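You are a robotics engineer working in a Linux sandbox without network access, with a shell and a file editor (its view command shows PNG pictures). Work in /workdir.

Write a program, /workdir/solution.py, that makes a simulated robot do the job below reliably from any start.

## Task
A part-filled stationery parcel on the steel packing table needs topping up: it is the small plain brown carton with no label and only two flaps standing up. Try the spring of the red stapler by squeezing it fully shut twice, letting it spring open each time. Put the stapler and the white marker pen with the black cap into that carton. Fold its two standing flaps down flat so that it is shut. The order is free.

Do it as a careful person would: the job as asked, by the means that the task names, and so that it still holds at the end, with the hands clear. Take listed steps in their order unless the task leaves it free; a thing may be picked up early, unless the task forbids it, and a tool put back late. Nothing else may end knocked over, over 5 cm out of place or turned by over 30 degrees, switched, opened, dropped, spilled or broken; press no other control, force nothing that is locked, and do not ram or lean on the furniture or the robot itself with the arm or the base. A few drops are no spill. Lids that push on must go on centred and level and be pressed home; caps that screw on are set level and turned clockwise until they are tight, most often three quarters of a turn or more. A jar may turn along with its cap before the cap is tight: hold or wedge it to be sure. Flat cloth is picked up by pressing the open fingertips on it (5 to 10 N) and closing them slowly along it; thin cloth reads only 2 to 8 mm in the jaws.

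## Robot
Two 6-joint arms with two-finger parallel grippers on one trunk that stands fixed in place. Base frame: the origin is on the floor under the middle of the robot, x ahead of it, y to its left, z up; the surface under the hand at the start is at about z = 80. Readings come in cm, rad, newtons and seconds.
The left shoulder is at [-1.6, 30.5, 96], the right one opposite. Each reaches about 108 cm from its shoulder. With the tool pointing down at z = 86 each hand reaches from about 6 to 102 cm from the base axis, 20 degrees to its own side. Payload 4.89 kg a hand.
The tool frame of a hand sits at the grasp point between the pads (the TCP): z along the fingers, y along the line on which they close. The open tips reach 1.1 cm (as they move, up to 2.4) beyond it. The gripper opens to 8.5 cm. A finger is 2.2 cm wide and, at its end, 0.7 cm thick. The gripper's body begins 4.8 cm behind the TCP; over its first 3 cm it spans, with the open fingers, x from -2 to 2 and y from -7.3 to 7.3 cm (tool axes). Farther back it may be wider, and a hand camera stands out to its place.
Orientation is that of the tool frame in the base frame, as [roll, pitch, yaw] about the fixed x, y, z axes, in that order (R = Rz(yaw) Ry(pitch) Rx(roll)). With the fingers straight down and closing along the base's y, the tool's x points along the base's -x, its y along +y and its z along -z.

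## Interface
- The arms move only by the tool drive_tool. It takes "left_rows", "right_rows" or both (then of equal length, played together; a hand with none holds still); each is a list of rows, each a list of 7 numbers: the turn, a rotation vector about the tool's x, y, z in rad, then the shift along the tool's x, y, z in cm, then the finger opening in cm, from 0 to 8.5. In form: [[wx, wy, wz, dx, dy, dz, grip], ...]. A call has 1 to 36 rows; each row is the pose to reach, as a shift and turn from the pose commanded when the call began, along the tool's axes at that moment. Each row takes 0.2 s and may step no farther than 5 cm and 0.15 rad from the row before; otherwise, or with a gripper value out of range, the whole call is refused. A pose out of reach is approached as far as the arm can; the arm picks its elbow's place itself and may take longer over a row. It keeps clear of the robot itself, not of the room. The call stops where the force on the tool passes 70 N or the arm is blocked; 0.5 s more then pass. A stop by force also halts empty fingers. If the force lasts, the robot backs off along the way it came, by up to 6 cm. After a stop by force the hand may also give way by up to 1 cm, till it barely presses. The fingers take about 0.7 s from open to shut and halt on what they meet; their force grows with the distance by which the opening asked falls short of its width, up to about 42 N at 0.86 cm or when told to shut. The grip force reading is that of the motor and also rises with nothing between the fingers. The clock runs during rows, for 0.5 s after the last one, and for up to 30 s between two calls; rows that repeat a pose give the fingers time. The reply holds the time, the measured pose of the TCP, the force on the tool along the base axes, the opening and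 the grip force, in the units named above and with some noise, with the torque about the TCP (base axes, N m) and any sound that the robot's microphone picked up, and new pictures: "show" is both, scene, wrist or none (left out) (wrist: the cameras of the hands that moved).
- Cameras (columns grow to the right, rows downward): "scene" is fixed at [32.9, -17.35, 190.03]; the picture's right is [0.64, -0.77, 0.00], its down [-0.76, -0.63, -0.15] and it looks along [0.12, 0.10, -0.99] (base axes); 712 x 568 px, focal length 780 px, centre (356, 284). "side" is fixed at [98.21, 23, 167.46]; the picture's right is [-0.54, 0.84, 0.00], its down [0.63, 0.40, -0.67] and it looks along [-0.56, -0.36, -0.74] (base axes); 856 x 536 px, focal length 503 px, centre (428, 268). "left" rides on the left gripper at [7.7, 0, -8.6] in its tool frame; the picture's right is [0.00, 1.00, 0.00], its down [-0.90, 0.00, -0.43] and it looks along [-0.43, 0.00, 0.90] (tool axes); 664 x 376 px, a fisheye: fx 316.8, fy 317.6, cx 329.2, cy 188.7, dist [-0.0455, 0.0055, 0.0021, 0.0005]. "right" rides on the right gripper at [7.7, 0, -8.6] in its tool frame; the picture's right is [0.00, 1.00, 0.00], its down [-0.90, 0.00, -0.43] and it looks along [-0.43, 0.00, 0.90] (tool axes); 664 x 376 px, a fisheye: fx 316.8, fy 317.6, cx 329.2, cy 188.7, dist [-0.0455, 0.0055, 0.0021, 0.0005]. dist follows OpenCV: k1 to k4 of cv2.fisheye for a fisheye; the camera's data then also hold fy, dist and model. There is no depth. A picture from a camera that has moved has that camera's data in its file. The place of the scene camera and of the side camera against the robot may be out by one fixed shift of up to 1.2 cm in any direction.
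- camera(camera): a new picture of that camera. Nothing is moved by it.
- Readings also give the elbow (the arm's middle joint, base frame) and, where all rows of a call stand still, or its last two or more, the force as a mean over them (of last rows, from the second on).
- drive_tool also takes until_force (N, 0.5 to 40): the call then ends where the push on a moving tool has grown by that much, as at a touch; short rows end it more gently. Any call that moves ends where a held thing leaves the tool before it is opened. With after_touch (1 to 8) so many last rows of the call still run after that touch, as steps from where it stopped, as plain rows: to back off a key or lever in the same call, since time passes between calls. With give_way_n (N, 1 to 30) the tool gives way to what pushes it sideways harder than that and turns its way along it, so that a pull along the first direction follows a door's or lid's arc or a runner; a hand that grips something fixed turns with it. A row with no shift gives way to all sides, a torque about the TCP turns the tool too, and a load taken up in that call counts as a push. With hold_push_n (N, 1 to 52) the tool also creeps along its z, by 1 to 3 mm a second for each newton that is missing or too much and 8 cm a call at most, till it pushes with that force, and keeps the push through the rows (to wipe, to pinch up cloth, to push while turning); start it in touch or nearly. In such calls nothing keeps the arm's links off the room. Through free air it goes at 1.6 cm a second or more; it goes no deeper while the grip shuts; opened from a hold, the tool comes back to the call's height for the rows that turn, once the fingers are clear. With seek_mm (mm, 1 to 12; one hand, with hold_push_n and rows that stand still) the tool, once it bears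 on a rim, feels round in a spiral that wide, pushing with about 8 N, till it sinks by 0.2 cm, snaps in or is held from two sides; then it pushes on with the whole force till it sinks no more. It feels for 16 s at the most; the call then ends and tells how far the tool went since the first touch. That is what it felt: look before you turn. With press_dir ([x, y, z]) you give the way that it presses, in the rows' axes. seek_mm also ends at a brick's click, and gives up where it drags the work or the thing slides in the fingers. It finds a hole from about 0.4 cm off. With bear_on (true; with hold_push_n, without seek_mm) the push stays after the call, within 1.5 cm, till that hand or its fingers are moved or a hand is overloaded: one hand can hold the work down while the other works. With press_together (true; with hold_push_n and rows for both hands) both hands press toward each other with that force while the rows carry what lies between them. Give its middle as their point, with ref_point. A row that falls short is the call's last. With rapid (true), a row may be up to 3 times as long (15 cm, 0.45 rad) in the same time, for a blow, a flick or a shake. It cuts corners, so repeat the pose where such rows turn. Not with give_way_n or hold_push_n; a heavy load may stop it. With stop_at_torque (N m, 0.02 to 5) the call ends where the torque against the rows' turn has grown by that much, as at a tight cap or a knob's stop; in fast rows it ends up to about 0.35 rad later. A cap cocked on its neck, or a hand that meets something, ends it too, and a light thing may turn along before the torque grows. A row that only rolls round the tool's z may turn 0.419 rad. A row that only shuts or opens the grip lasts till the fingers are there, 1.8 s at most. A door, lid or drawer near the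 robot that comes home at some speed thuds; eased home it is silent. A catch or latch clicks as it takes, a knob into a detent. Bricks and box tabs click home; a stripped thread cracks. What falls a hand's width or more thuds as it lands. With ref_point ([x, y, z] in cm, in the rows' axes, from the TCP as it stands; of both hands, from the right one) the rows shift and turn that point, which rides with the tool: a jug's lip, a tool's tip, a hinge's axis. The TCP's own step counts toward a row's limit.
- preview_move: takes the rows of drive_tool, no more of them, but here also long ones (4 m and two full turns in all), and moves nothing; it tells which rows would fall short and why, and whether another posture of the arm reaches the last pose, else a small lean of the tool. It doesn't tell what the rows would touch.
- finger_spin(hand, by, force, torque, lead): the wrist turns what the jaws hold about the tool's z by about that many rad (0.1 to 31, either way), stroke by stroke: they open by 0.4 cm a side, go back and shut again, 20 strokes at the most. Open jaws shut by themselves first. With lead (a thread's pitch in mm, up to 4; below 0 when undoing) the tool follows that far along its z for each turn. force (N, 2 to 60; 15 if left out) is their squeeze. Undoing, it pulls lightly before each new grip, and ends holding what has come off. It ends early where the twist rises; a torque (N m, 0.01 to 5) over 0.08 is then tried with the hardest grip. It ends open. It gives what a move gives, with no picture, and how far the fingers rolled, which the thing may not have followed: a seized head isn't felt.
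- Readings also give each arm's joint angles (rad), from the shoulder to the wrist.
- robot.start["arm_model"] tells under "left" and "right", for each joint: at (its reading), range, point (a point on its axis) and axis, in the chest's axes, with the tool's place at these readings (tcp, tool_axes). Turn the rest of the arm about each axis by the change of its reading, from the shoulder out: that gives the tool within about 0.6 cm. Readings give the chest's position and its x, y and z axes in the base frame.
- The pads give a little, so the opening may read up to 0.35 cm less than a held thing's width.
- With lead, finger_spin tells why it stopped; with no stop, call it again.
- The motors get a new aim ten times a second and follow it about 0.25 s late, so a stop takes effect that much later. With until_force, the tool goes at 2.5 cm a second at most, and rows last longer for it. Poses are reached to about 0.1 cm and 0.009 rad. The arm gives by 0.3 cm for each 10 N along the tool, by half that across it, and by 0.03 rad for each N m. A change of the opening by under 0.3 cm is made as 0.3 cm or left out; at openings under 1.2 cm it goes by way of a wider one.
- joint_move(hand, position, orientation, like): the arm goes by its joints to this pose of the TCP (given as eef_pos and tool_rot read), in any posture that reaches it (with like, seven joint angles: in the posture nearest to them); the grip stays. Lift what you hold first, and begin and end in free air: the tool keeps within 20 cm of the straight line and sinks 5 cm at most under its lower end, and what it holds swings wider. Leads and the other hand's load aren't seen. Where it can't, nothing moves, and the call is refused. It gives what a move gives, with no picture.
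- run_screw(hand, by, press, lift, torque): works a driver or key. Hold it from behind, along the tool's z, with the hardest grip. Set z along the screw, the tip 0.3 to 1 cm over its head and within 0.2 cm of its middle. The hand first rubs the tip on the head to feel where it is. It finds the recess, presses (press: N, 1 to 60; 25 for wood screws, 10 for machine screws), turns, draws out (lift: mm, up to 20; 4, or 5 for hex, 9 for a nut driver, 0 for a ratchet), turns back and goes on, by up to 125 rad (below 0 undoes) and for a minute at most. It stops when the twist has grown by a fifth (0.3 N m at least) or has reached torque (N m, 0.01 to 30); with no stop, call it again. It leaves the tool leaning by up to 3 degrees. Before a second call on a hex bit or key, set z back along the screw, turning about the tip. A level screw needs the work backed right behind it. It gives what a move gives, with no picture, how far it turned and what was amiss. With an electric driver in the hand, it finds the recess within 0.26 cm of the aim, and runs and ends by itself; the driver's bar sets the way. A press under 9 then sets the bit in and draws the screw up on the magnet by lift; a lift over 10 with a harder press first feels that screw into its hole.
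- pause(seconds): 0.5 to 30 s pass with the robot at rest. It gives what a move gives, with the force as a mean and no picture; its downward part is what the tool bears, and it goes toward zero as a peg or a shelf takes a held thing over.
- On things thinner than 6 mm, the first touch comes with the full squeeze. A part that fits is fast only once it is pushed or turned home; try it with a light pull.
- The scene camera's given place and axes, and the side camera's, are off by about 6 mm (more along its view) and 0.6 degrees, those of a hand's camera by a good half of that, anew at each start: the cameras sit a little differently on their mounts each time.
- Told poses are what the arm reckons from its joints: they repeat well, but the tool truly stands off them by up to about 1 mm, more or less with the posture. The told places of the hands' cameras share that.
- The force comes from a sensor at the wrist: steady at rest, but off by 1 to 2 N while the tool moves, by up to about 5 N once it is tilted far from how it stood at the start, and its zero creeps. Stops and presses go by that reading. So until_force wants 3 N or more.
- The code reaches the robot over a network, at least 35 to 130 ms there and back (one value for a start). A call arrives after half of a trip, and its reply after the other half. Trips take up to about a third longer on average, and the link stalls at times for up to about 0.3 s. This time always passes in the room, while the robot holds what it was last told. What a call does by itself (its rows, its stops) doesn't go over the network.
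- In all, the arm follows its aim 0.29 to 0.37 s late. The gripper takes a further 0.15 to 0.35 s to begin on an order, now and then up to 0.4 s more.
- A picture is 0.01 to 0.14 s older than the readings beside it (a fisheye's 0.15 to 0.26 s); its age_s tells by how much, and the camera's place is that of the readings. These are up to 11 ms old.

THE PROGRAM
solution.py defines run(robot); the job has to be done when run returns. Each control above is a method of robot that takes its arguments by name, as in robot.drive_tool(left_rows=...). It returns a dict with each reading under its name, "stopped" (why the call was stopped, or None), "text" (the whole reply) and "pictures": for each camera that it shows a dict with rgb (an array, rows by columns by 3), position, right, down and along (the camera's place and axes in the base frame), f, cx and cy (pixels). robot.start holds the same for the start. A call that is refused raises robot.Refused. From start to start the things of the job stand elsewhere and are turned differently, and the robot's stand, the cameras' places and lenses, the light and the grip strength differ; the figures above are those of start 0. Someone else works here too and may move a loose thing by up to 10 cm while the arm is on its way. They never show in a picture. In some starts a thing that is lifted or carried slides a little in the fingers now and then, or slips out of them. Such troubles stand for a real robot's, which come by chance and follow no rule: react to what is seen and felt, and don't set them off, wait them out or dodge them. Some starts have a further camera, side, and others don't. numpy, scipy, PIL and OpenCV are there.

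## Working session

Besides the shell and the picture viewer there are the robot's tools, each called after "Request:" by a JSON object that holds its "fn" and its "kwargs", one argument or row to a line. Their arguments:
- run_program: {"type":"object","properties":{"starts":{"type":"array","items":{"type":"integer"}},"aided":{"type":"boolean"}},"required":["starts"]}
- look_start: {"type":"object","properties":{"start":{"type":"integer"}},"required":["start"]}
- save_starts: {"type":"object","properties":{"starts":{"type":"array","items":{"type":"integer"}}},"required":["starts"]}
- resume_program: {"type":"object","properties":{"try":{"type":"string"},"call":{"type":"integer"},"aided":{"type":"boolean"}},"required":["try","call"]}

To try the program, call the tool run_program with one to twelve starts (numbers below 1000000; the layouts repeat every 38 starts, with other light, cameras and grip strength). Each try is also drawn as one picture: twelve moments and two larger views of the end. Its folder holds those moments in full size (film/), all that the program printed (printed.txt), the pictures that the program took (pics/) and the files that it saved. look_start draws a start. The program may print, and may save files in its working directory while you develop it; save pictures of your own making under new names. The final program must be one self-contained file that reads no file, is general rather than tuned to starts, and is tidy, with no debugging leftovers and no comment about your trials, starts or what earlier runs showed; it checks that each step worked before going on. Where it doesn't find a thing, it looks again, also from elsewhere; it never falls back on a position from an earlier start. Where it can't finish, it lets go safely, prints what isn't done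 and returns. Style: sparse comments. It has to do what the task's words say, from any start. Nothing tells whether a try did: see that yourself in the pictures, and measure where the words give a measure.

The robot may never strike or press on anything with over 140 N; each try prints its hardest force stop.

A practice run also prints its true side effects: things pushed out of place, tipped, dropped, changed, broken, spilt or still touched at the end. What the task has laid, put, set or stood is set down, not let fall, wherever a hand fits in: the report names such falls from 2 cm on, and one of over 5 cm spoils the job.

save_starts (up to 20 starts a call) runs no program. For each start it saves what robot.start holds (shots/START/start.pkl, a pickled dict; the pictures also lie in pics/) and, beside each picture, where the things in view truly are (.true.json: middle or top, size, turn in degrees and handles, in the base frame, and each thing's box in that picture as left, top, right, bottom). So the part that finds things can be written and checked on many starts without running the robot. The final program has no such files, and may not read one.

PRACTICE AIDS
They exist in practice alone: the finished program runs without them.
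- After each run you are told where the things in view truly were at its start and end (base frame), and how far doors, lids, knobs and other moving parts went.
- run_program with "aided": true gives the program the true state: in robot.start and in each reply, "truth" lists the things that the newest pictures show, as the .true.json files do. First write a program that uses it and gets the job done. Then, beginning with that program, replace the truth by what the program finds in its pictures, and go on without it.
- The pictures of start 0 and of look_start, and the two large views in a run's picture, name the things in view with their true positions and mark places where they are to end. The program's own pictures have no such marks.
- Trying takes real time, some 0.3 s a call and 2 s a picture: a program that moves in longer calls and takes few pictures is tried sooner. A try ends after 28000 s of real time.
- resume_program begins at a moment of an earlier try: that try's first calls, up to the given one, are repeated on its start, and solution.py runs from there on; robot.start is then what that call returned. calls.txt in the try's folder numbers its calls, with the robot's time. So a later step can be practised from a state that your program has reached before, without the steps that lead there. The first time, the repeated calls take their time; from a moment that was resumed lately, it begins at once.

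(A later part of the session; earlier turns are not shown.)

```bash
cd /workdir; cat dev/p3_vision.py
```

```text
# ---------------------------------------------------------------- seeing

class View:
    """A picture with its camera. Colours are kept as logarithms, and as NaN where the robot's spheres hide them."""

    def __init__(self, picture, centres, radii):
        self.position = np.array(picture["position"], float)
        self.axes = np.array([picture[key] for key in ("right", "down", "along")], float)
        self.focal = np.array([picture["f"], picture.get("fy", picture["f"])])
        self.centre = np.array([picture["cx"], picture["cy"]])
        self.fisheye = picture.get("dist")
        red, green, blue = np.log(cv2.GaussianBlur(picture["rgb"].astype(np.float32), (0, 0), 0.8) + 12).transpose(2, 0, 1)
        self.light, self.red = (red + green + blue) / 3, red + blue - 2 * green
        self.brown, self.glare = red - blue - np.percentile(red - blue, 15), red > np.log(254)
        hidden = np.zeros(red.shape, np.uint8)
        hidden[[0, -1]] = hidden[:, [0, -1]] = 1
        if self.fisheye is not None:
            hidden[norm((np.dstack(np.indices(red.shape)[::-1]) - self.centre) / self.focal) > 0.98] = 1
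        for pixel, distance, radius in zip(self.project(centres), norm(centres - self.position), radii):
            if distance > radius + 2 and norm(pixel) < 2000:
                size = self.focal[0] * (1.1 * radius / distance + 0.02)
                cv2.circle(hidden, (int(pixel[0]), int(pixel[1])), int(size), 1, -1)
        self.hidden = hidden > 0
        self.light[self.hidden] = self.brown[self.hidden] = np.nan
        # What is clipped to white is brighter than it reads.
        self.shine = self.light + 5 * np.maximum(self.light - 5.5, 0)

    def project(self, points):
        local = (points - self.position) @ self.axes.T
        flat, depth = local[..., :2], local[..., 2]
        if self.fisheye is None:
            return self.centre + self.focal * flat / np.maximum(depth, 0.1)[..., None]
        radius = norm(flat) + 1e-9
        angle = np.arctan2(radius, depth)
        bent = angle * np.polyval([*self.fisheye[::-1], 1], np.minimum(angle, 1.5) ** 2)
        return self.centre + self.focal * flat * (np.where(angle < 1.02, bent, 9) / radius)[..., None]

    def rays(self, pixels):
        flat = (pixels - self.centre) / self.focal
        if self.fisheye is not None:
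            angles = np.linspace(0, 1.5, 100)
            angle = np.interp(norm(flat), angles * np.polyval([*self.fisheye[::-1], 1], angles ** 2), angles)
            flat = unit(flat) * np.tan(angle)[..., None]
        return unit(vec(flat[..., 0], flat[..., 1], 1) @ self.axes)

    def look(self, image, points):
        return sample(image, self.project(points))


def sample(image, pixels):
    """The image's values at these pixels; NaN outside it."""
    flat = pixels.reshape(-1, 2).astype(np.float32)
    grid = np.resize(flat, (len(flat) // 1000 + 1, 1000, 2))
    values = cv2.remap(image, grid, None, cv2.INTER_LINEAR, borderValue=float("nan"))
    return values.ravel()[:len(flat)].reshape(pixels.shape[:-1])


def squash(contrast, half):
    return np.nan_to_num(contrast / (np.abs(contrast) + half))


def lying(x, height):
    """Level poses from rows of (x, y, yaw)."""
    return vec(x[..., 0], x[..., 1], height), turn("z", x[..., 2])


def row_of(pose):
    return np.array([*pose[0][:2], np.arctan2(pose[1][1, 0], pose[1][0, 0])])


def peaks(candidates, values, apart, count):
    """The best candidates that lie apart from each other."""
    found = []
    while len(found) < count and len(values):
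        found.append(candidates[values.argmax()])
        far = norm(candidates[:, :2] - found[-1][:2]) > apart
        candidates, values = candidates[far], values[far]
    return found


def work_area(step):
    return np.mgrid[NEAREST[0]:FARTHEST[0]:step, NEAREST[1]:FARTHEST[1]:step].reshape(2, -1).T


def with_yaws(places, yaws):
    return np.column_stack([np.repeat(places, len(yaws), 0), np.tile(yaws, len(places))])


def in_parts(score, x):
    return np.concatenate([score(x[i:i + 3000]) for i in range(0, len(x), 3000)] or [[]])


def flap_edges(sign, angles):
    """The three free edges of a standing flap at these angles: (angle, edge, end, xyz)."""
    hinge, half = vec(sign * Carton.HALF, 0, Carton.HINGE), vec(0, Carton.HALF - 0.3, 0)
    tip = hinge + Carton.FLAP * vec(-sign * np.sin(angles), 0, np.cos(angles))
    corners = np.stack(np.broadcast_arrays(hinge - half, tip - half, tip + half, hinge + half), -2)
    return np.stack([corners[..., :3, :], corners[..., 1:, :]], -2)


def outline(view, pose, edges, middle, reach, count):
    """How well cardboard ends at the edges, which lie round the middle, and how long they look: (pose, edge)."""
    points = np.linspace(edges[..., 0, :], edges[..., 1, :], 2 * count + 1, axis=-2)[..., 1::2, :]
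    points = carry(pose, points.reshape(points.shape[:-3] + (-1, 3)))
    pixels = view.project(points).reshape(len(points), -1, count, 2)
    tangent = np.gradient(pixels, axis=2)
    normal = unit(tangent[..., ::-1] * [1, -1])
    normal *= reach * np.sign(dot(normal, pixels - view.project(carry(pose, middle))[:, None]))[..., None]
    brown, light = sample(view.brown, pixels - normal), sample(view.light, pixels - normal)
    value = (squash(np.maximum(brown - sample(view.brown, pixels + normal), 0), 0.25)
             + 0.3 * squash(np.abs(light - sample(view.light, pixels + normal)), 0.2)
             - np.nan_to_num(np.clip(1 - 5 * brown, 0, 1)))
    return value.mean(-1), np.where(norm(tangent) < view.focal[0], norm(tangent), 0).sum(-1)


def spot_cartons(view):
    """Places (x, y, yaw) where a small carton with two flaps up and a tape roll in it may stand, with their scores."""
    corners = Carton.HALF * np.array([(-1, -1, 0), (1, -1, 0), (1, 1, 0), (-1, 1, 0)])
    rim = corners + Carton.RIM * UP
    edges = np.vstack([flap_edges(-1, 0.05), flap_edges(1, 0.05), np.stack([corners, np.roll(corners, 1, 0)], 1),
                       np.stack([corners, rim], 1), rim.reshape(2, 2, 3)])
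    scale = view.focal[0] / (view.position[2] - TABLE - Carton.RIM)

    def score(x, reach, count):
        value, length = outline(view, lying(x, TABLE), edges, Carton.RIM * UP[None], reach * scale, count)
        return (value * length).sum(-1) / scale / 100

    places = work_area(2.0)
    places = places[view.look(view.brown, vec(*places.T, TABLE + Carton.RIM)) > 0.25]
    rows, span = with_yaws(places, np.arange(-np.pi / 2, np.pi / 2, 0.16)), np.array([2.5, 2.5, 0.15])
    fits = [search(lambda x: score(x, 0.6, 8), row - span, row + span, 300, 4)
            for row in peaks(rows, in_parts(lambda x: score(x, 1.5, 3), rows), 12, 4)]
    return [(x, value + fit_roll(view, x[:2])[1]) for x, value in fits]


def fit_carton(view, guess, span, swing):
    """The place (x, y, yaw) of the open carton below a hand's camera, and how clearly it shows across and along."""
    half, x = Carton.HALF, np.array(guess, float)

    def lines(image, way, offset, height):
        """The image along two lines that lie so far to each side of the middle: (yaw, shift, side, sample)."""
        points = vec(shifts[:, None, None] + [[-offset], [offset]], np.linspace(-length, length, 13), height)
        points = points[..., [1, 0, 2]] if way else points
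        values = view.look(image, carry((vec(x[0], x[1], TABLE), turn("z", yaws)), points.reshape(-1, 3)))
        return values.reshape(len(yaws), *points.shape[:-1])

    def step(image, way, offset, height, soft):
        return squash(lines(image, way, offset - 0.3, height) - lines(image, way, offset + 0.3, height), soft).mean(-1)

    for span, swing, pitch, length in ((span, swing, 0.15, 5), (min(span, 2.5), 0.06, 0.07, 7)):
        shifts, yaws = np.arange(-span, span, pitch), x[2] + np.arange(-swing, swing, pitch / 6)
        sides = [lines(view.light, 0, half - 0.25 + aside, Carton.HINGE) for aside in (-0.3, 0.3)]
        crease = squash(lines(view.light, 0, half - 0.25, Carton.HINGE) - np.maximum(*sides), 0.05).mean(-1)
        along = (crease + 0.5 * np.abs(step(view.light, 0, half - 0.35, 0.6, 0.08))).mean(-1)
        across = (step(view.brown, 1, half - 0.25, Carton.RIM, 0.3) - 0.6 * step(view.light, 1, half - 2.25, 10.7, 0.1)).mean(-1)
        best = (0.4 * along.max(1) + across.max(1)).argmax()
        x[:2] += turn("z", yaws[best])[:2, :2] @ shifts[[along[best].argmax(), across[best].argmax()]]
        x[2] = yaws[best]
    return x, across[best].max(), along[best].max()


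def fit_flaps(sights, low, high):
    """The angles of the two standing flaps, from pairs of a view and the carton's place in it."""
    angles = np.arange(low, high, 0.01)

    def score(sign):
        edges = flap_edges(sign, angles)
        return sum(outline(view, lying(x, TABLE), edges, edges.mean((1, 2))[:, None], 2.5, 12)[0] @ [1, 2, 1] for view, x in sights)

    return [angles[score(sign).argmax()] for sign in (-1, 1)]


def fit_roll(view, guess):
    """The middle of the tape roll's pale ring, and how clearly it shows."""
    around = turn("z", np.linspace(0, 2 * np.pi, 24, endpoint=False))[..., 0]
    radii = np.array([Carton.ROLL_INNER - 0.4, Carton.ROLL_INNER + 0.4, Carton.ROLL_OUTER - 0.4, Carton.ROLL_OUTER + 0.4])
    image = cv2.GaussianBlur(view.light, (0, 0), 1.2)

    def score(x):
        centres = vec(x[:, 0], x[:, 1], TABLE + Carton.ROLL_TOP)
        light = view.look(image, centres[:, None] + radii[:, None, None, None] * around)
        return squash(light[[1, 2]] - light[[0, 3]], 0.15).mean((0, 2))

    return search(score, guess - 4.5, guess + 4.5)


def pen_score(view, pose, reach):
    """How well a dark cap, a white barrel and a dark plug show at these poses; at most 1."""
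    axis = pose[1][..., 0]
    side = unit(np.cross(view.position - pose[0], axis))
    frame = pose[0], np.stack([axis, side, np.cross(axis, side)], -1)
    inner, outer = 0.85 - reach, 1.05 + reach

    def look(points, image=view.shine):
        return view.look(image, carry(frame, np.array(points)))

    def step(bright, dark):
        return squash(look(bright) - look(dark), 0.3).mean(-1)

    cap, barrel = (2.7, 4.2, 5.7), [(s, t, 0.7) for s, t in ((-4.8, 0), (-3.7, 0.3), (-0.8, -0.3), (0.5, 0))]
    signs = np.array([
        step([(1.7 - reach, t, 0.7) for t in (-0.4, 0.4)], [(1.7 + reach, t, 0.7) for t in (-0.4, 0.4)]),
        step([(-5.95 + reach, t, 0.7) for t in (-0.3, 0.3)], [(-6.35, t, 0.7) for t in (-0.3, 0.3)]),
        step([(-7.1 - reach, 0, 0.2), (-6.35, outer, 0.2), (-6.35, -outer, 0.2)], [(-6.35, t, 0.6) for t in (0, inner, -inner)]),
        step([(7.0 + reach, 0, 0.2)], [(6.65 - reach, 0, 0.5)]),
        *[step([(s, k * outer, 0) for s in cap], [(s, k * inner, 0.3) for s in cap]) for k in (-1, 1)],
        squash(look(barrel).min(-1) - look([(s, 0.4, 0.7) for s in cap]).mean(-1), 0.3)])
    flaws = np.clip(look(barrel + [(4.2, 0, 0.8)], view.brown).mean(-1) - 0.3, 0, 1) + 0.2 * look(barrel).std(-1)
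    flaws += 2 * np.clip(look([(4.2, t, 0) for t in (-outer, 0, outer)], view.red).max(-1) - 0.08, 0, 0.15)
    return 0.6 * signs.mean(0) + 0.4 * np.sort(signs, 0)[:3].mean(0) - np.nan_to_num(flaws)


def sole_score(view, pose, reach):
    """How well an even, dark grey sole ends on its four sides at these poses; at most 1."""
    sides = carry((np.zeros(3), turn("z", np.arange(4) * np.pi / 2)), vec(1, np.linspace(-0.6, 0.6, 4), 0)).reshape(-1, 3)

    def look(image, beyond):
        x, y = sides[:, 0] * (7.5 + beyond), sides[:, 1] * (1.85 + beyond)
        return view.look(image, carry(pose, vec(x, y, 5.55 + 0.18 * x))).reshape(-1, 4, 4)

    contrast = look(view.light, reach) - look(view.light, -reach) + 2 * np.maximum(look(view.red, reach) - 0.05, 0)
    steps = squash(np.nan_to_num(contrast, nan=0.06), 0.06).mean(-1)
    tint = np.maximum(look(view.brown, -1) - 0.2, look(view.red, -1) - 0.1).mean((1, 2))
    return 0.5 * (steps.mean(-1) + steps.min(-1)) - np.nan_to_num(np.maximum(tint, 0) + look(view.light, -1).std((1, 2)))


def dark_score(view, thing, x, reach=0.4):
    return (pen_score if thing is Pen else sole_score)(view, lying(x, TABLE + thing.rest), reach)


def spot_dark(view, thing):
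    """Places (x, y, yaw) of a thing with a dark spot (so far along it, so high, so wide), with their scores."""
    along, height, radius = thing.dark_spot
    spots, around = work_area(0.5), radius * turn("z", np.arange(8) * np.pi / 4)[..., 0]
    centres = vec(*spots.T, TABLE + height)
    darker = view.look(view.shine, centres[:, None] + around) - view.look(view.shine, centres)[:, None]
    rows = with_yaws(spots[(darker > 0.15).sum(1) >= 4], np.arange(-np.pi, np.pi, 0.075))
    rows[:, :2] -= along * turn("z", rows[:, 2])[:, :2, 0]
    span = np.array([0.8, 0.8, 0.1])
    return [search(lambda x: dark_score(view, thing, x), row - span, row + span, 200, 5)
            for row in peaks(rows, in_parts(lambda x: dark_score(view, thing, x, 0.7), rows), 5, 3)]


def packed_pen(view, carton):
    """The marker's place in the carton, where it is less brown than card and tape roll, and how clearly it shows."""
    ring = vec(*carton.roll, Carton.ROLL_TOP) + 4.6 * turn("z", np.arange(0, 6.2, 0.3))[..., 0]
    palest = np.median(np.nan_to_num(view.look(view.brown, carry(carton.pose, ring)), nan=9))
    along, height = np.linspace(-5.4, 5.8, 8), TABLE + Carton.ROLL_TOP + Pen.rest

    def score(x):
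        pose = lying(x, height)
        left, middle, right = (view.look(view.brown, carry(pose, vec(along, side, 0.3))) for side in (-1.4, 0, 1.4))
        light = view.look(view.light, carry(pose, vec(along, 0, 0.3)))
        barrel = squash(np.minimum(np.minimum(left, right), palest) - middle, 0.15)[:, :5].mean(-1)
        cap = squash(light[:, :5].mean(-1, keepdims=True) - light, 0.4) + squash(left + right - 2 * middle, 0.3)
        return 0.7 * barrel + 0.15 * cap[:, 5:].mean(-1)

    middle = carton.pose[0][:2]
    x, value = search(score, [*middle - 8.5, -np.pi], [*middle + 8.5, np.pi], 20000)
    return lying(x, height), value


class Patch:
    """A red patch of a picture, by how far its outline reaches in each direction as seen from the camera."""

    def __init__(self, view, contour):
        rays = view.rays(contour)
        self.view, self.middle = view, unit(rays.min(0) + rays.max(0))
        first = unit(np.cross(self.middle, view.axes[0]))
        ways = turn("z", np.linspace(0, 2 * np.pi, 32, endpoint=False))[:, :2, 0] @ [first, np.cross(self.middle, first)]
        reach = rays @ ways.T / (rays @ self.middle)[:, None]
        outermost = contour[reach.argmax(0)]
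        self.ways, self.reach = ways, reach.max(0) + 0.5 / view.focal[0]
        self.whole = np.isfinite(sample(view.light, outermost + 0.5) + sample(view.light, outermost - 1.5))

    def score(self, kind, pose):
        """How well the stapler's cover at these poses fills the outline; at most 1."""
        points = carry(pose, kind.cover) - self.view.position
        depth = np.maximum(points @ self.middle, 1)
        distance = depth.mean(-1, keepdims=True)
        error = ((points @ self.ways.T / depth[..., None]).max(-2) - self.reach) * distance / (0.22 + distance / 400)
        match = 1 / (1 + error ** 2) - 0.02 * np.clip(-error, 0, 20)
        value = np.where(self.whole | (error < 0), match, np.maximum(match, 0.4)).mean(-1)
        if kind.base is None:
            return value
        on, beyond = (self.view.look(self.view.light, carry(pose, line)) for line in kind.base)
        return value + 0.25 * (squash(beyond - on, 0.2).mean(-1) - 0.75)

    def place(self, height):
        eye = self.view.position
        return (eye + self.middle * (height - eye[2]) / min(self.middle[2], -0.05))[:2]


def red_patches(view):
    """Red patches, and pink ones that reach into glare, which bleaches the stapler."""
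    patches = []
    for level, bleached in ((0.22, 0), (0.12, 0.05), (0.06, 0.05)):
        mask = cv2.morphologyEx((view.red > level).astype(np.uint8), cv2.MORPH_OPEN, np.ones((3, 3)))
        for contour in sorted(cv2.findContours(mask, cv2.RETR_EXTERNAL, cv2.CHAIN_APPROX_NONE)[0], key=cv2.contourArea)[-8:]:
            x, y, width, height = cv2.boundingRect(contour)
            if cv2.contourArea(contour) > 150 and view.glare[y:y + height, x:x + width].mean() >= bleached:
                patches.append(Patch(view, contour[:, 0].astype(float)))
    return patches


def spot_staplers(view, kind, height):
    """Places (x, y, yaw) where the stapler may be at this height, with their scores."""
    found, centre = [], (kind.cover.min(0) + kind.cover.max(0)) / 2

    def rows(x):
        return x - (turn("z", x[..., 2]) @ centre) * [1, 1, 0]

    for patch in red_patches(view):
        middle = patch.place(height + centre[2])
        x, value = search(lambda x: patch.score(kind, lying(rows(x), height)), [*middle - 2.5, -np.pi], [*middle + 2.5, np.pi], 1000)
        found.append((rows(x), value))
    return found


def packed_stapler(view, carton):
    height = TABLE + Carton.ROLL_TOP
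    found = [(lying(x, height), value) for x, value in spot_staplers(view, Stapler, height)]
    return max([item for item in found if carton.holds(item[0][0])], key=second, default=(None, 0))


def spot(view, thing):
    """The places where a thing may be, the likeliest first."""
    found = spot_cartons(view) if thing is Carton else spot_dark(view, thing) if thing.dark_spot else spot_staplers(view, thing, TABLE)
    return [x for x, value in sorted(found, key=second, reverse=True) if value > thing.faint]


def refit(view, thing, guess):
    """The best place (x, y, yaw) of a thing on the table close to the guess, and its score."""
    patches, span = red_patches(view), np.array([2.0, 2.0, 0.2])

    def score(x):
        if thing.dark_spot:
            return dark_score(view, thing, x)
        return np.max([np.zeros(len(x))] + [patch.score(thing, lying(x, TABLE)) for patch in patches], 0)

    return search(score, guess - span, guess + span, 2000)


def packed(view, thing, carton):
    return (packed_pen if thing is Pen else packed_stapler)(view, carton)


def lid_opening(view, carton):
    """The width over which the carton's top does not show as even, bright card."""
    x, y = np.mgrid[-8:8.1:0.25, -7:7.1]
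    points = carry(carton.pose, vec(x, y, Carton.RIM))
    light = np.nan_to_num(view.look(view.light, points))
    uneven = (np.abs(light - np.percentile(light, 75)) > 0.3) | (light == 0) | (view.look(view.red, points) > 0.22)
    return 0.25 * np.sum(uneven.mean(1) > 0.4)


class Clutter:
    """The room that other cartons may take: cells that show as cardboard in every view, and stand or overhang."""
    STEP, CORNER, TALLEST, OVERHANG = 2.0, vec(20, -100, TABLE + 2), TABLE + 43, 13

    def __init__(self):
        self.grid = self.CORNER + self.STEP * np.moveaxis(np.indices((46, 100, 28)), 0, -1)
        self.free, self.card = np.zeros((2, *self.grid.shape[:3]), bool)
        self.field = np.full(self.free.shape, 99.0)

    def add(self, view):
        card = ndimage.binary_opening((view.brown > 0.27) & (view.red < 0.1), np.ones((3, 3)))
        # Glare may be cardboard, and small patches of other colours are labels or goods in a carton.
        patches = ndimage.label(~(card | view.glare | view.hidden))[0]
        bare = (patches > 0) & (np.bincount(patches.ravel())[patches] > 0.03 * card.size)
        pixels, scale = view.project(self.grid), norm(self.grid - view.position) / view.focal[0]
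        self.card |= scale * sample(np.where(view.hidden, np.nan, ndimage.distance_transform_edt(~card)), pixels) < 1.0
        self.free |= scale * sample(ndimage.distance_transform_edt(bare), pixels) > 1.2

    def update(self, carton):
        height = self.grid[..., 2]
        solid = self.card & ~self.free & (height < self.TALLEST) & (self.grid[..., 0] > self.CORNER[0])
        if carton:
            solid &= np.abs(carton.local(self.grid)[..., :2]).max(-1) > Carton.HALF + 6
        standing = solid & np.logical_and.accumulate(~self.free, -1)
        tall = standing & (height > TABLE + 18)
        if tall.any():
            solid &= standing | (self.STEP * ndimage.distance_transform_edt(~tall) < self.OVERHANG)
            self.field = self.STEP * (ndimage.distance_transform_edt(~solid) - ndimage.distance_transform_edt(solid))

    def distance(self, points):
        cells = np.moveaxis((points - self.CORNER) / self.STEP, -1, 0)
        return ndimage.map_coordinates(self.field, cells, order=1, mode="nearest") - self.STEP / 2
```

```bash
cd /workdir; cat dev/p4_robot.py; cat dev/trace.py dev/late.py
```

```text
# ---------------------------------------------------------------- moving

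def other_hand(hand):
    return HANDS[hand == "left"]


def raised(pose, heights):
    """The poses at each of these heights above them."""
    position = pose[0][..., None, :] + np.array(heights)[:, None] * UP
    return position, np.broadcast_to(pose[1][..., None, :, :], position.shape + (3,))


def room_between(a, a_radii, b, b_radii):
    """The least room between two sets of spheres."""
    squares = dot(a, a)[..., None] + dot(b, b)[..., None, :] - 2 * a @ np.swapaxes(b, -1, -2)
    return (np.sqrt(np.maximum(squares, 0)) - a_radii[:, None] - b_radii).min((-1, -2))


def low_room(points, radii, spot):
    """Room of a hand and its wrist to the trunk, and to the table, where low things may lie away from the spot."""
    points, radii = points[..., :-Arm.LONG_LINKS, :], radii[:-Arm.LONG_LINKS]
    things = np.clip(0.3 * (norm((points - spot[..., None, :])[..., :2]) - 10), 0, 7)
    return (np.minimum(points[..., 0] - TRUNK, points[..., 2] - TABLE - things) - radii).min(-1)


class Mover:
    """Moves the arms along paths that keep clear of what is known about the room."""

    def __init__(self, robot):
        self.robot, self.now = robot, robot.start
        self.arms = {hand: Arm(robot.start, hand) for hand in HANDS}
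        self.grip = dict.fromkeys(HANDS, OPEN)
        self.held = dict.fromkeys(HANDS)
        self.places, self.carton, self.clutter = {}, None, Clutter()

    def pose(self, hand):
        return np.array(self.now[hand + "_eef_pos"]), Rotation.from_euler("xyz", self.now[hand + "_tool_rot"]).as_matrix()

    def gap(self, hand):
        return self.now[hand + "_finger_gap"]

    def grip_force(self, hand):
        self.now = self.robot.pause(seconds=0.5)
        return self.now[hand + "_gripper_force"]

    def tool(self, hand):
        """Spheres of a hand together with what it holds, in the tool frame."""
        if not self.held[hand]:
            return hand_spheres(max(self.gap(hand), self.grip[hand]))
        thing, grasp = self.held[hand]
        load = np.column_stack([carry(invert(grasp), thing.spheres[:, :3]), thing.spheres[:, 3]])
        return np.vstack([hand_spheres(self.gap(hand)), load])

    def distance(self, points, skip=None, other=None):
        """Distance to the carton, to the things but skip, and to the other arm if that is named."""
        capsules = [(*carry(place, np.array(thing.capsule[:2])), thing.capsule[2])
                    for thing, place in self.places.items() if thing is not skip]
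        if other:
            position, rotation = self.pose(other)
            capsules += self.arms[other].links((position, rotation))[0]
            capsules.append((position - 5 * rotation[:, 2], position - 22 * rotation[:, 2], 9.0))
        distance = self.carton.distance(points) if self.carton else np.full(points.shape[:-1], 99.0)
        for a, b, radius in capsules:
            distance = np.minimum(distance, segment_distance(points, a, b) - radius)
        return distance

    def clearance(self, hand, pose, tool, skip=None, other=None):
        """Least room left to known things or the arm's limits, and least room left to the clutter."""
        points, radii, spare = self.arms[hand].spheres(pose, tool)
        known = (self.distance(points, skip, other) - radii).min(-1)
        return np.minimum(known, spare), (self.clutter.distance(points) - radii).min(-1)

    def follow(self, hand, positions, rotations, step=3.5, hold=0, **options):
        """Drive through the poses; True unless the robot stopped on the way."""
        here = self.pose(hand)
        positions = np.vstack([here[0], positions])
        rotations = Rotation.from_matrix(np.vstack([here[1][None], rotations]))
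        turns = (rotations[:-1].inv() * rotations[1:]).magnitude()
        length = np.r_[0, np.cumsum(np.maximum(norm(np.diff(positions, axis=0)) / step, turns / 0.12) + 1e-6)]
        count = int(np.ceil(length[-1]))
        pace = np.r_[0.5, np.ones(count - 1), 0.5] if count > 2 else np.ones(count)
        marks = np.minimum(np.cumsum(np.r_[pace, np.zeros(hold)]) / pace.sum(), 1) * length[-1]
        positions = np.column_stack([np.interp(marks, length, p) for p in positions.T])
        rotations = Slerp(length, rotations)(marks).as_matrix()
        for part in np.array_split(np.arange(len(marks)), np.ceil(len(marks) / 25)):
            shifts, turns = compose(invert(self.pose(hand)), (positions[part], rotations[part]))
            rows = np.column_stack([Rotation.from_matrix(turns).as_rotvec(), shifts, np.full(len(part), self.grip[hand])])
            self.now = self.robot.drive_tool(**{hand + "_rows": rows.tolist()}, **options)
            position, rotation = self.pose(hand)
            if self.now["stopped"] or norm(position - positions[part[-1]]) + 8 * angle_between(rotation, rotations[part[-1]]) > 1.0:
                return False
        return True

    def straight(self, hand, position, rotation=None, **options):
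        rotation = self.pose(hand)[1] if rotation is None else rotation
        return self.follow(hand, position[None], rotation[None], **options)

    def rise(self, hand, height):
        """Straight up until the hand is at least so high over the table."""
        position = self.pose(hand)[0]
        missing = TABLE + height - position[2]
        return missing < 0.3 or self.straight(hand, position + missing * UP, step=1.5, hold=1)

    def fingers(self, hand, gap):
        self.grip[hand] = float(np.clip(gap, 0, OPEN))
        for _ in range(3):
            self.now = self.robot.drive_tool(**{hand + "_rows": [[0, 0, 0, 0, 0, 0, self.grip[hand]]] * 6})
            if not self.now["stopped"]:
                return

    def route(self, hand, goal):
        """A smooth path to the goal, and whether it is free."""
        arm, start, tool = self.arms[hand], self.pose(hand), self.tool(hand)
        rolls = arm.roll(start), arm.roll(goal)

        def path(x, count):
            t = np.linspace(0, 1, count)[:, None]
            bend = 3 * t * (1 - t) * ((1 - t) * x[:, None, :3] + t * x[:, None, 3:6])
            positions = start[0] + t * (goal[0] - start[0]) + bend
            share = np.clip((t - 0.5 * x[:, None, 6:7]) / (1 - 0.5 * x[:, None, 6:7] - 0.5 * x[:, None, 7:]), 0, 1)
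            along = unit(start[1][:, 2] + share * (goal[1][:, 2] - start[1][:, 2]))
            return positions, arm.rotation(positions, along, rolls[0] + share[..., 0] * (rolls[1] - rolls[0]))

        def room(x, count):
            poses = path(x, count)
            known, clutter = self.clearance(hand, poses, tool, other=other_hand(hand))
            floor = (carry(poses, tool[:, :3])[..., 2] - tool[:, 3]).min(-1) - TABLE
            return np.minimum(known, floor), clutter

        def score(x):
            known, clutter = room(x, 18)
            near = np.maximum(4 - known, 0) ** 2 + 30 * np.maximum(1 - known, 0) + 0.3 * np.maximum(4 - clutter, 0) ** 2
            return -near.mean(-1) - 0.01 * (norm(x[:, :3]) + norm(x[:, 3:6]))

        best, span = np.zeros((1, 8)), 12 + 0.4 * norm(goal[0] - start[0])
        for effort in (300, 1200):
            if score(best)[0] < -0.05:
                best = search(score, [-span, -span, -0.3 * span] * 2 + [0, 0], [span] * 6 + [0.8, 0.8], effort, 4)[0][None]
            known = room(best, 60)[0][0]
            free = known.min() > min(0, known[0] - 0.3, max(known[-1], -0.5) - 0.3)
            if free:
                break
        positions, rotations = path(best, 60)
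        return positions[0, 1:], rotations[0, 1:], free

    def travel(self, hand, goal):
        positions, rotations, free = self.route(hand, goal)
        return free and self.follow(hand, positions, rotations, step=2.5 if self.held[hand] else 3.5, hold=2)

    def park(self, hand):
        arm = self.arms[hand]
        position = vec(arm.base[0] + 28, arm.base[1] + 18 * arm.side, TABLE + 47)
        if norm(self.pose(hand)[0] - position) > 2:
            self.grip[hand] = OPEN
            self.travel(hand, (position, arm.rotation(position, -UP, 0.0)))

    def engage(self, hand):
        """Make the room free for this hand."""
        self.park(other_hand(hand))
        self.grip[hand] = OPEN


# ---------------------------------------------------------------- finding

class Finder(Mover):
    """Finds the carton and the things, roughly from afar and then closely with a hand's camera."""

    def __init__(self, robot):
        super().__init__(robot)
        self.fixed = [camera for camera in ("scene", "side") if camera in robot.start["pictures"]]
        self.errors = {camera: np.zeros(3) for camera in (*HANDS, *self.fixed)}
        self.overview, self.kinds = [], {thing.name: [thing] for thing in (Carton, Pen, Stapler)}
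        for camera, picture in robot.start["pictures"].items():
            self.take_in(camera, picture)

    def take_in(self, camera, picture):
        centres, radii, _ = zip(*(self.arms[hand].spheres(self.pose(hand), self.tool(hand)) for hand in HANDS))
        view = View(picture, np.vstack(centres), np.concatenate(radii))
        view.position += self.errors[camera] @ view.axes
        if camera != "side" and view.position[2] > TABLE + 25:
            self.clutter.add(view)
            self.clutter.update(self.carton)
        return view

    def view(self, camera):
        return self.take_in(camera, self.robot.camera(camera=camera)["pictures"][camera])

    def viewpoints(self):
        """Views of the table: the last ones from afar, new ones, then the hands' from several stations."""
        yield from self.overview
        for hand in HANDS:
            self.park(hand)
        self.overview = [self.view(camera) for camera in self.fixed]
        yield from self.overview
        for hand, x, y in (("left", 45, 25), ("right", 45, -25), ("left", 36, -5), ("left", 40, 52), ("right", 40, -52)):
            self.engage(hand)
            position = vec(x, y, TABLE + 45)
            if self.travel(hand, (position, self.arms[hand].rotation(position, -UP, 0.0))):
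                yield self.view(hand)

    def look_twice(self, place, aside=1):
        """The nearer hand, and its views of a place from two opposite sides that no carton blocks."""
        target = vec(place[0], place[1], TABLE + 1)
        hand = min(HANDS, key=lambda hand: norm(target - self.arms[hand].base))
        arm, poses, views = self.arms[hand], [], []
        self.engage(hand)
        widest = 1.2 if self.carton and not self.carton.holds(target) else 0
        outward, upward, swing = np.mgrid[-24:20:2, 0:7:3, -widest:widest + 0.1:0.4].reshape(3, -1)
        centres = target + np.outer(outward, unit((target - arm.base) * [1, 1, 0])) + np.outer(43 + upward, UP)
        value = -0.1 * (np.abs(outward) + upward) - 0.3 * np.abs(swing)
        for roll in sorted((-1.57, 1.57), key=lambda roll: abs(roll - arm.roll(self.pose(hand)))):
            rotations = arm.rotation(centres, -UP, roll + swing)
            poses.append((centres + aside * rotations[..., 0], rotations))
            known, clutter = self.clearance(hand, poses[-1], hand_spheres(OPEN))
            value += np.minimum(known, 2) + 0.3 * np.minimum(clutter, 3)
            if widest:
                sight = np.linspace(target, carry(poses[-1], HAND_CAMERA[None])[:, 0], 20)
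                value += 0.2 * np.minimum(self.carton.distance(sight).min(0), 6) + 0.1 * np.minimum(self.clutter.distance(sight).min(0), 4)
        for positions, rotations in poses:
            if self.travel(hand, (positions[value.argmax()], rotations[value.argmax()])):
                views.append(self.view(hand))
        return hand, views

    def merge(self, hand, views, rows):
        """The mean of two opposite views' fits if they agree; what they differ by is the camera's error."""
        shift, swing = rows[1][:2] - rows[0][:2], np.arctan(np.tan(rows[1][2] - rows[0][2]))
        if norm(shift) > 3 or abs(swing) > 0.15:
            return None
        if norm(shift) < 2.4:
            self.errors[hand] += views[0].axes @ vec(*shift / 2, 0)
        return rows[0] + np.r_[shift, swing] / 2

    def confirm_carton(self, guess):
        hand, views = self.look_twice(guess)
        fits = [fit_carton(view, guess, 7, np.pi / 2) for view in views]
        if len(fits) < 2 or min(fit[1] for fit in fits) < 0.55:
            return False
        rolls = [fit_roll(view, fit[0][:2]) for view, fit in zip(views, fits)]
        row = self.merge(hand, views, [fit[0] for fit in fits]) if max(map(second, rolls)) > 0.4 else None
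        if row is None:
            return False
        rows = [np.r_[fit[0][:2], row[2]] for fit in fits]
        flaps = fit_flaps(list(zip(views, rows)), -0.27, 0.7)
        roll = np.mean([roll[0] - fit[:2] for roll, fit in zip(rolls, rows)], 0) @ turn("z", row[2])[:2, :2]
        self.move_carton(Carton(*row, flaps, roll))
        return True

    def confirm(self, thing, guess):
        if thing is Carton:
            return self.confirm_carton(guess)
        hand, views = self.look_twice(guess, 3)
        if len(views) < 2:
            return False
        options = []
        for kind in self.kinds[thing.name]:
            near = [[x for x in self.guesses(view, kind) if norm(x[:2] - guess[:2]) < 16] for view in views]
            for first in near[0][:1] + near[1][:2]:
                for way in (0, np.pi):
                    rows, values = zip(*(refit(view, kind, first + [0, 0, way]) for view in views))
                    # Taken end for end, a sloping top seems turned between the two views.
                    rank = kind is Upturned, 2 * abs(rows[0][2] - rows[1][2]) - np.mean(values)
                    options.append(((kind, rows, np.mean(values)), rank))
        for (kind, rows, value), _ in sorted(options, key=second):
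            row = self.merge(hand, views, rows) if value > kind.clear else None
            if row is not None:
                self.places[kind] = lying(row, TABLE + kind.rest)
                return True
        return False

    def guesses(self, view, thing):
        """Likely places of a thing on the table, outside the carton."""
        rows = [x for x in spot(view, thing) if np.all((x[:2] > NEAREST) & (x[:2] < FARTHEST))]
        return [x for x in rows if not (self.carton and self.carton.holds(vec(x[0], x[1], TABLE)))]

    def find(self, thing):
        for view in self.viewpoints():
            if any(self.confirm(thing, guess) for kind in self.kinds[thing.name][:2] for guess in self.guesses(view, kind)[:2]):
                return True
        return False

    def locate(self, thing):
        """Find a thing unless its place is known; returns its kind, which tells how it lies."""
        kinds = self.kinds[thing.name]
        if not any(kind in self.places for kind in kinds) and not self.find(thing):
            raise Stuck(f"the {thing.name} was not found")
        return max(kinds, key=lambda kind: kind in self.places)

    def find_inside(self, thing):
        fits = [packed(view, thing, self.carton) for view in self.look_twice(self.carton.pose[0])[1]]
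        if not fits or min(map(second, fits)) < thing.packed:
            return False
        self.places[thing] = max(fits, key=second)[0]
        return True

    def still_there(self, hand, thing):
        """Look at a thing from close by and correct its place; False if it has moved."""
        view, guess = self.view(hand), row_of(self.places.pop(thing))
        row, value = refit(view, thing, guess)
        if value > thing.faint and norm(row[:2] - guess[:2]) < 1.4 and abs(row[2] - guess[2]) < 0.12:
            self.places[thing] = lying(row, TABLE + thing.rest)
            return True
        self.overview = [view]
        return False

    def carton_still_there(self, view):
        """Compare the carton's place with a close view and correct it; False if it has moved."""
        guess = row_of(self.carton.pose)
        row, across, along = fit_carton(view, guess, 11, 0.5)
        if along < 0.2:
            way = turn("z", row[2])[:2, 0]
            row[:2] -= way * (way @ (row[:2] - guess[:2]))
        if across < 0.4 or (norm(row[:2] - guess[:2]) < 1.3 and abs(row[2] - guess[2]) < 0.08):
            return True
        self.move_carton(Carton(*row, self.carton.flaps, self.carton.roll))
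        return False

    def move_carton(self, carton):
        for thing, place in self.places.items():
            if self.carton.holds(place[0]):
                self.places[thing] = compose(compose(carton.pose, invert(self.carton.pose)), place)
        self.carton = carton
        self.clutter.update(carton)


# DEV tracing
import builtins, time, pickle, functools
np.set_printoptions(precision=2, suppress=True, linewidth=200)
_depth = [0]; _job = [None]; _log = []
def log(*a):
    with open('out.txt', 'a') as f: builtins.print(' ' * _depth[0] + ' '.join(str(x) for x in a), file=f)
def short(v):
    if isinstance(v, type): return v.name
    if isinstance(v, (bool, np.bool_, str, type(None), int)): return str(v)
    if isinstance(v, (float, np.floating)): return '%.2f' % v
    if isinstance(v, np.ndarray): return str(v) if v.ndim == 1 else ('' if v.ndim else '%.2f' % v)
    if isinstance(v, (tuple, list)): return '(' + ' '.join(filter(None, map(short, v[:5]))) + ')'
    return ''
def traced(name, f, method, enter):
    @functools.wraps(f)
    def g(*a, **k):
        args = ' '.join(filter(None, map(short, a[1:] if method else a)))
        if enter: log('>', name, args, 't=%.0f' % _job[0].now['t'])
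        _depth[0] += enter
        try: r = f(*a, **k)
        finally: _depth[0] -= enter
        if enter: log('<', name, short(r))
        elif name not in ('straight', 'travel', 'follow') or not r: log(name, args, '=', short(r))
        return r
    return g
for n in 'find confirm find_inside pack fetch_out shove try_spring meet squeeze close_in pick_up stow let_go_inside lost trace put_back shut_carton fold withdraw'.split():
    if hasattr(Job, n): setattr(Job, n, traced(n, getattr(Job, n), True, True))
for n in 'merge still_there carton_still_there plan_grasp plan_berth plan_meeting clamps_shut grip_force travel straight'.split():
    setattr(Job, n, traced(n, getattr(Job, n), True, False))
for n in 'refit fit_flaps lid_opening packed fit_carton'.split(): globals()[n] = traced(n, globals()[n], False, False)
class Rec:
    def __init__(s, robot): s.r = robot; s.start = robot.start; s.Refused = robot.Refused; s.T = {}; s.last = robot.start; s.see(robot.start)
    def see(s, r):
        for t in (r.get('truth') or []):
            o = s.T.get(t['name'])
            if o and 'centre' in o and 'centre' in t and t['name'] in ('stapler', 'marker pen', 'plain parcel carton', 'brown tape roll') and np.linalg.norm(np.subtract(o['centre'], t['centre'])) > 0.35:
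                log('# truth', t['name'], o['centre'], o['yaw'], '->', t['centre'], t['yaw'], t['tilt'])
            s.T[t['name']] = t
    def pause(s, **k): s.last = s.r.pause(**k); return s.last
    def drive_tool(s, **k):
        r = s.last = s.r.drive_tool(**k); h = 'left' if 'left_rows' in k else 'right'
        ex = [l for l in r['text'].splitlines() if not l.startswith(('t:', 'left_', 'right_', 'chest', 'left joints', 'right joints'))]
        if ex or r['stopped']: log('! t=%.0f' % r['t'], h, r[h + '_eef_pos'], r[h + '_contact_force'], r[h + '_finger_gap'], [e[:90] for e in ex])
        return r
    def camera(s, camera):
        r = s.r.camera(camera=camera); s.see(r)
        p = dict(r['pictures'][camera]); p['rgb'] = cv2.imencode('.png', p['rgb'])[1]; p['truth'] = dict(s.T); p['cam'] = camera; p['tag'] = str(len(_log))
        p['read'] = {k: v for k, v in s.last.items() if k not in ('pictures', 'truth', 'text', 'arm_model')}
        log('pic', len(_log), camera, p['read'].get(camera + '_eef_pos', '')); _log.append(p); return r
_init = Job.__init__
def _init2(s, robot): _job[0] = s; _init(s, robot)
Job.__init__ = _init2
_run = run
def run(robot):
    try: _run(Rec(robot))
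    finally:
        j = _job[0]
        if j.carton: log('END carton', row_of(j.carton.pose), j.carton.roll, {k: v for k, v in j.errors.items() if v.any()}, 'cpu %.0f' % time.process_time())
        pickle.dump(_log, open('log.pkl', 'wb'))
if hasattr(Job, 'squeeze'):
    _gf = Job.grip_force
    def _gf2(s, hand):
        r = _gf(s, hand); o = other_hand(hand)
        extra = ''
        if s.robot.T and s.held[o]:
            s.robot.camera(camera=hand); a = s.robot.T['stapler arm']; P = invert(compose(s.pose(o), invert(s.held[o][1])))
            extra = 'now %s pivot %s handle %s' % (a['now'], carry(P, np.array([a['pivot']]))[0], carry(P, np.array(a['handles']))[0])
        log('  gap', s.gap(hand), 'F', np.array(s.now[hand + '_contact_force']), 'other', s.gap(o), extra); return r
    Job.grip_force = _gf2

# DEV: begin with the stapler's packing
def _work(s):
    s.fixed = ["scene"]; s.errors["scene"] = np.zeros(3); s.locate(Carton); s.find_inside(Pen); s.kinds[Stapler.name] += FALLEN; s.pack(Stapler); s.shut_carton(); s.todo = []
Job.work = _work
```

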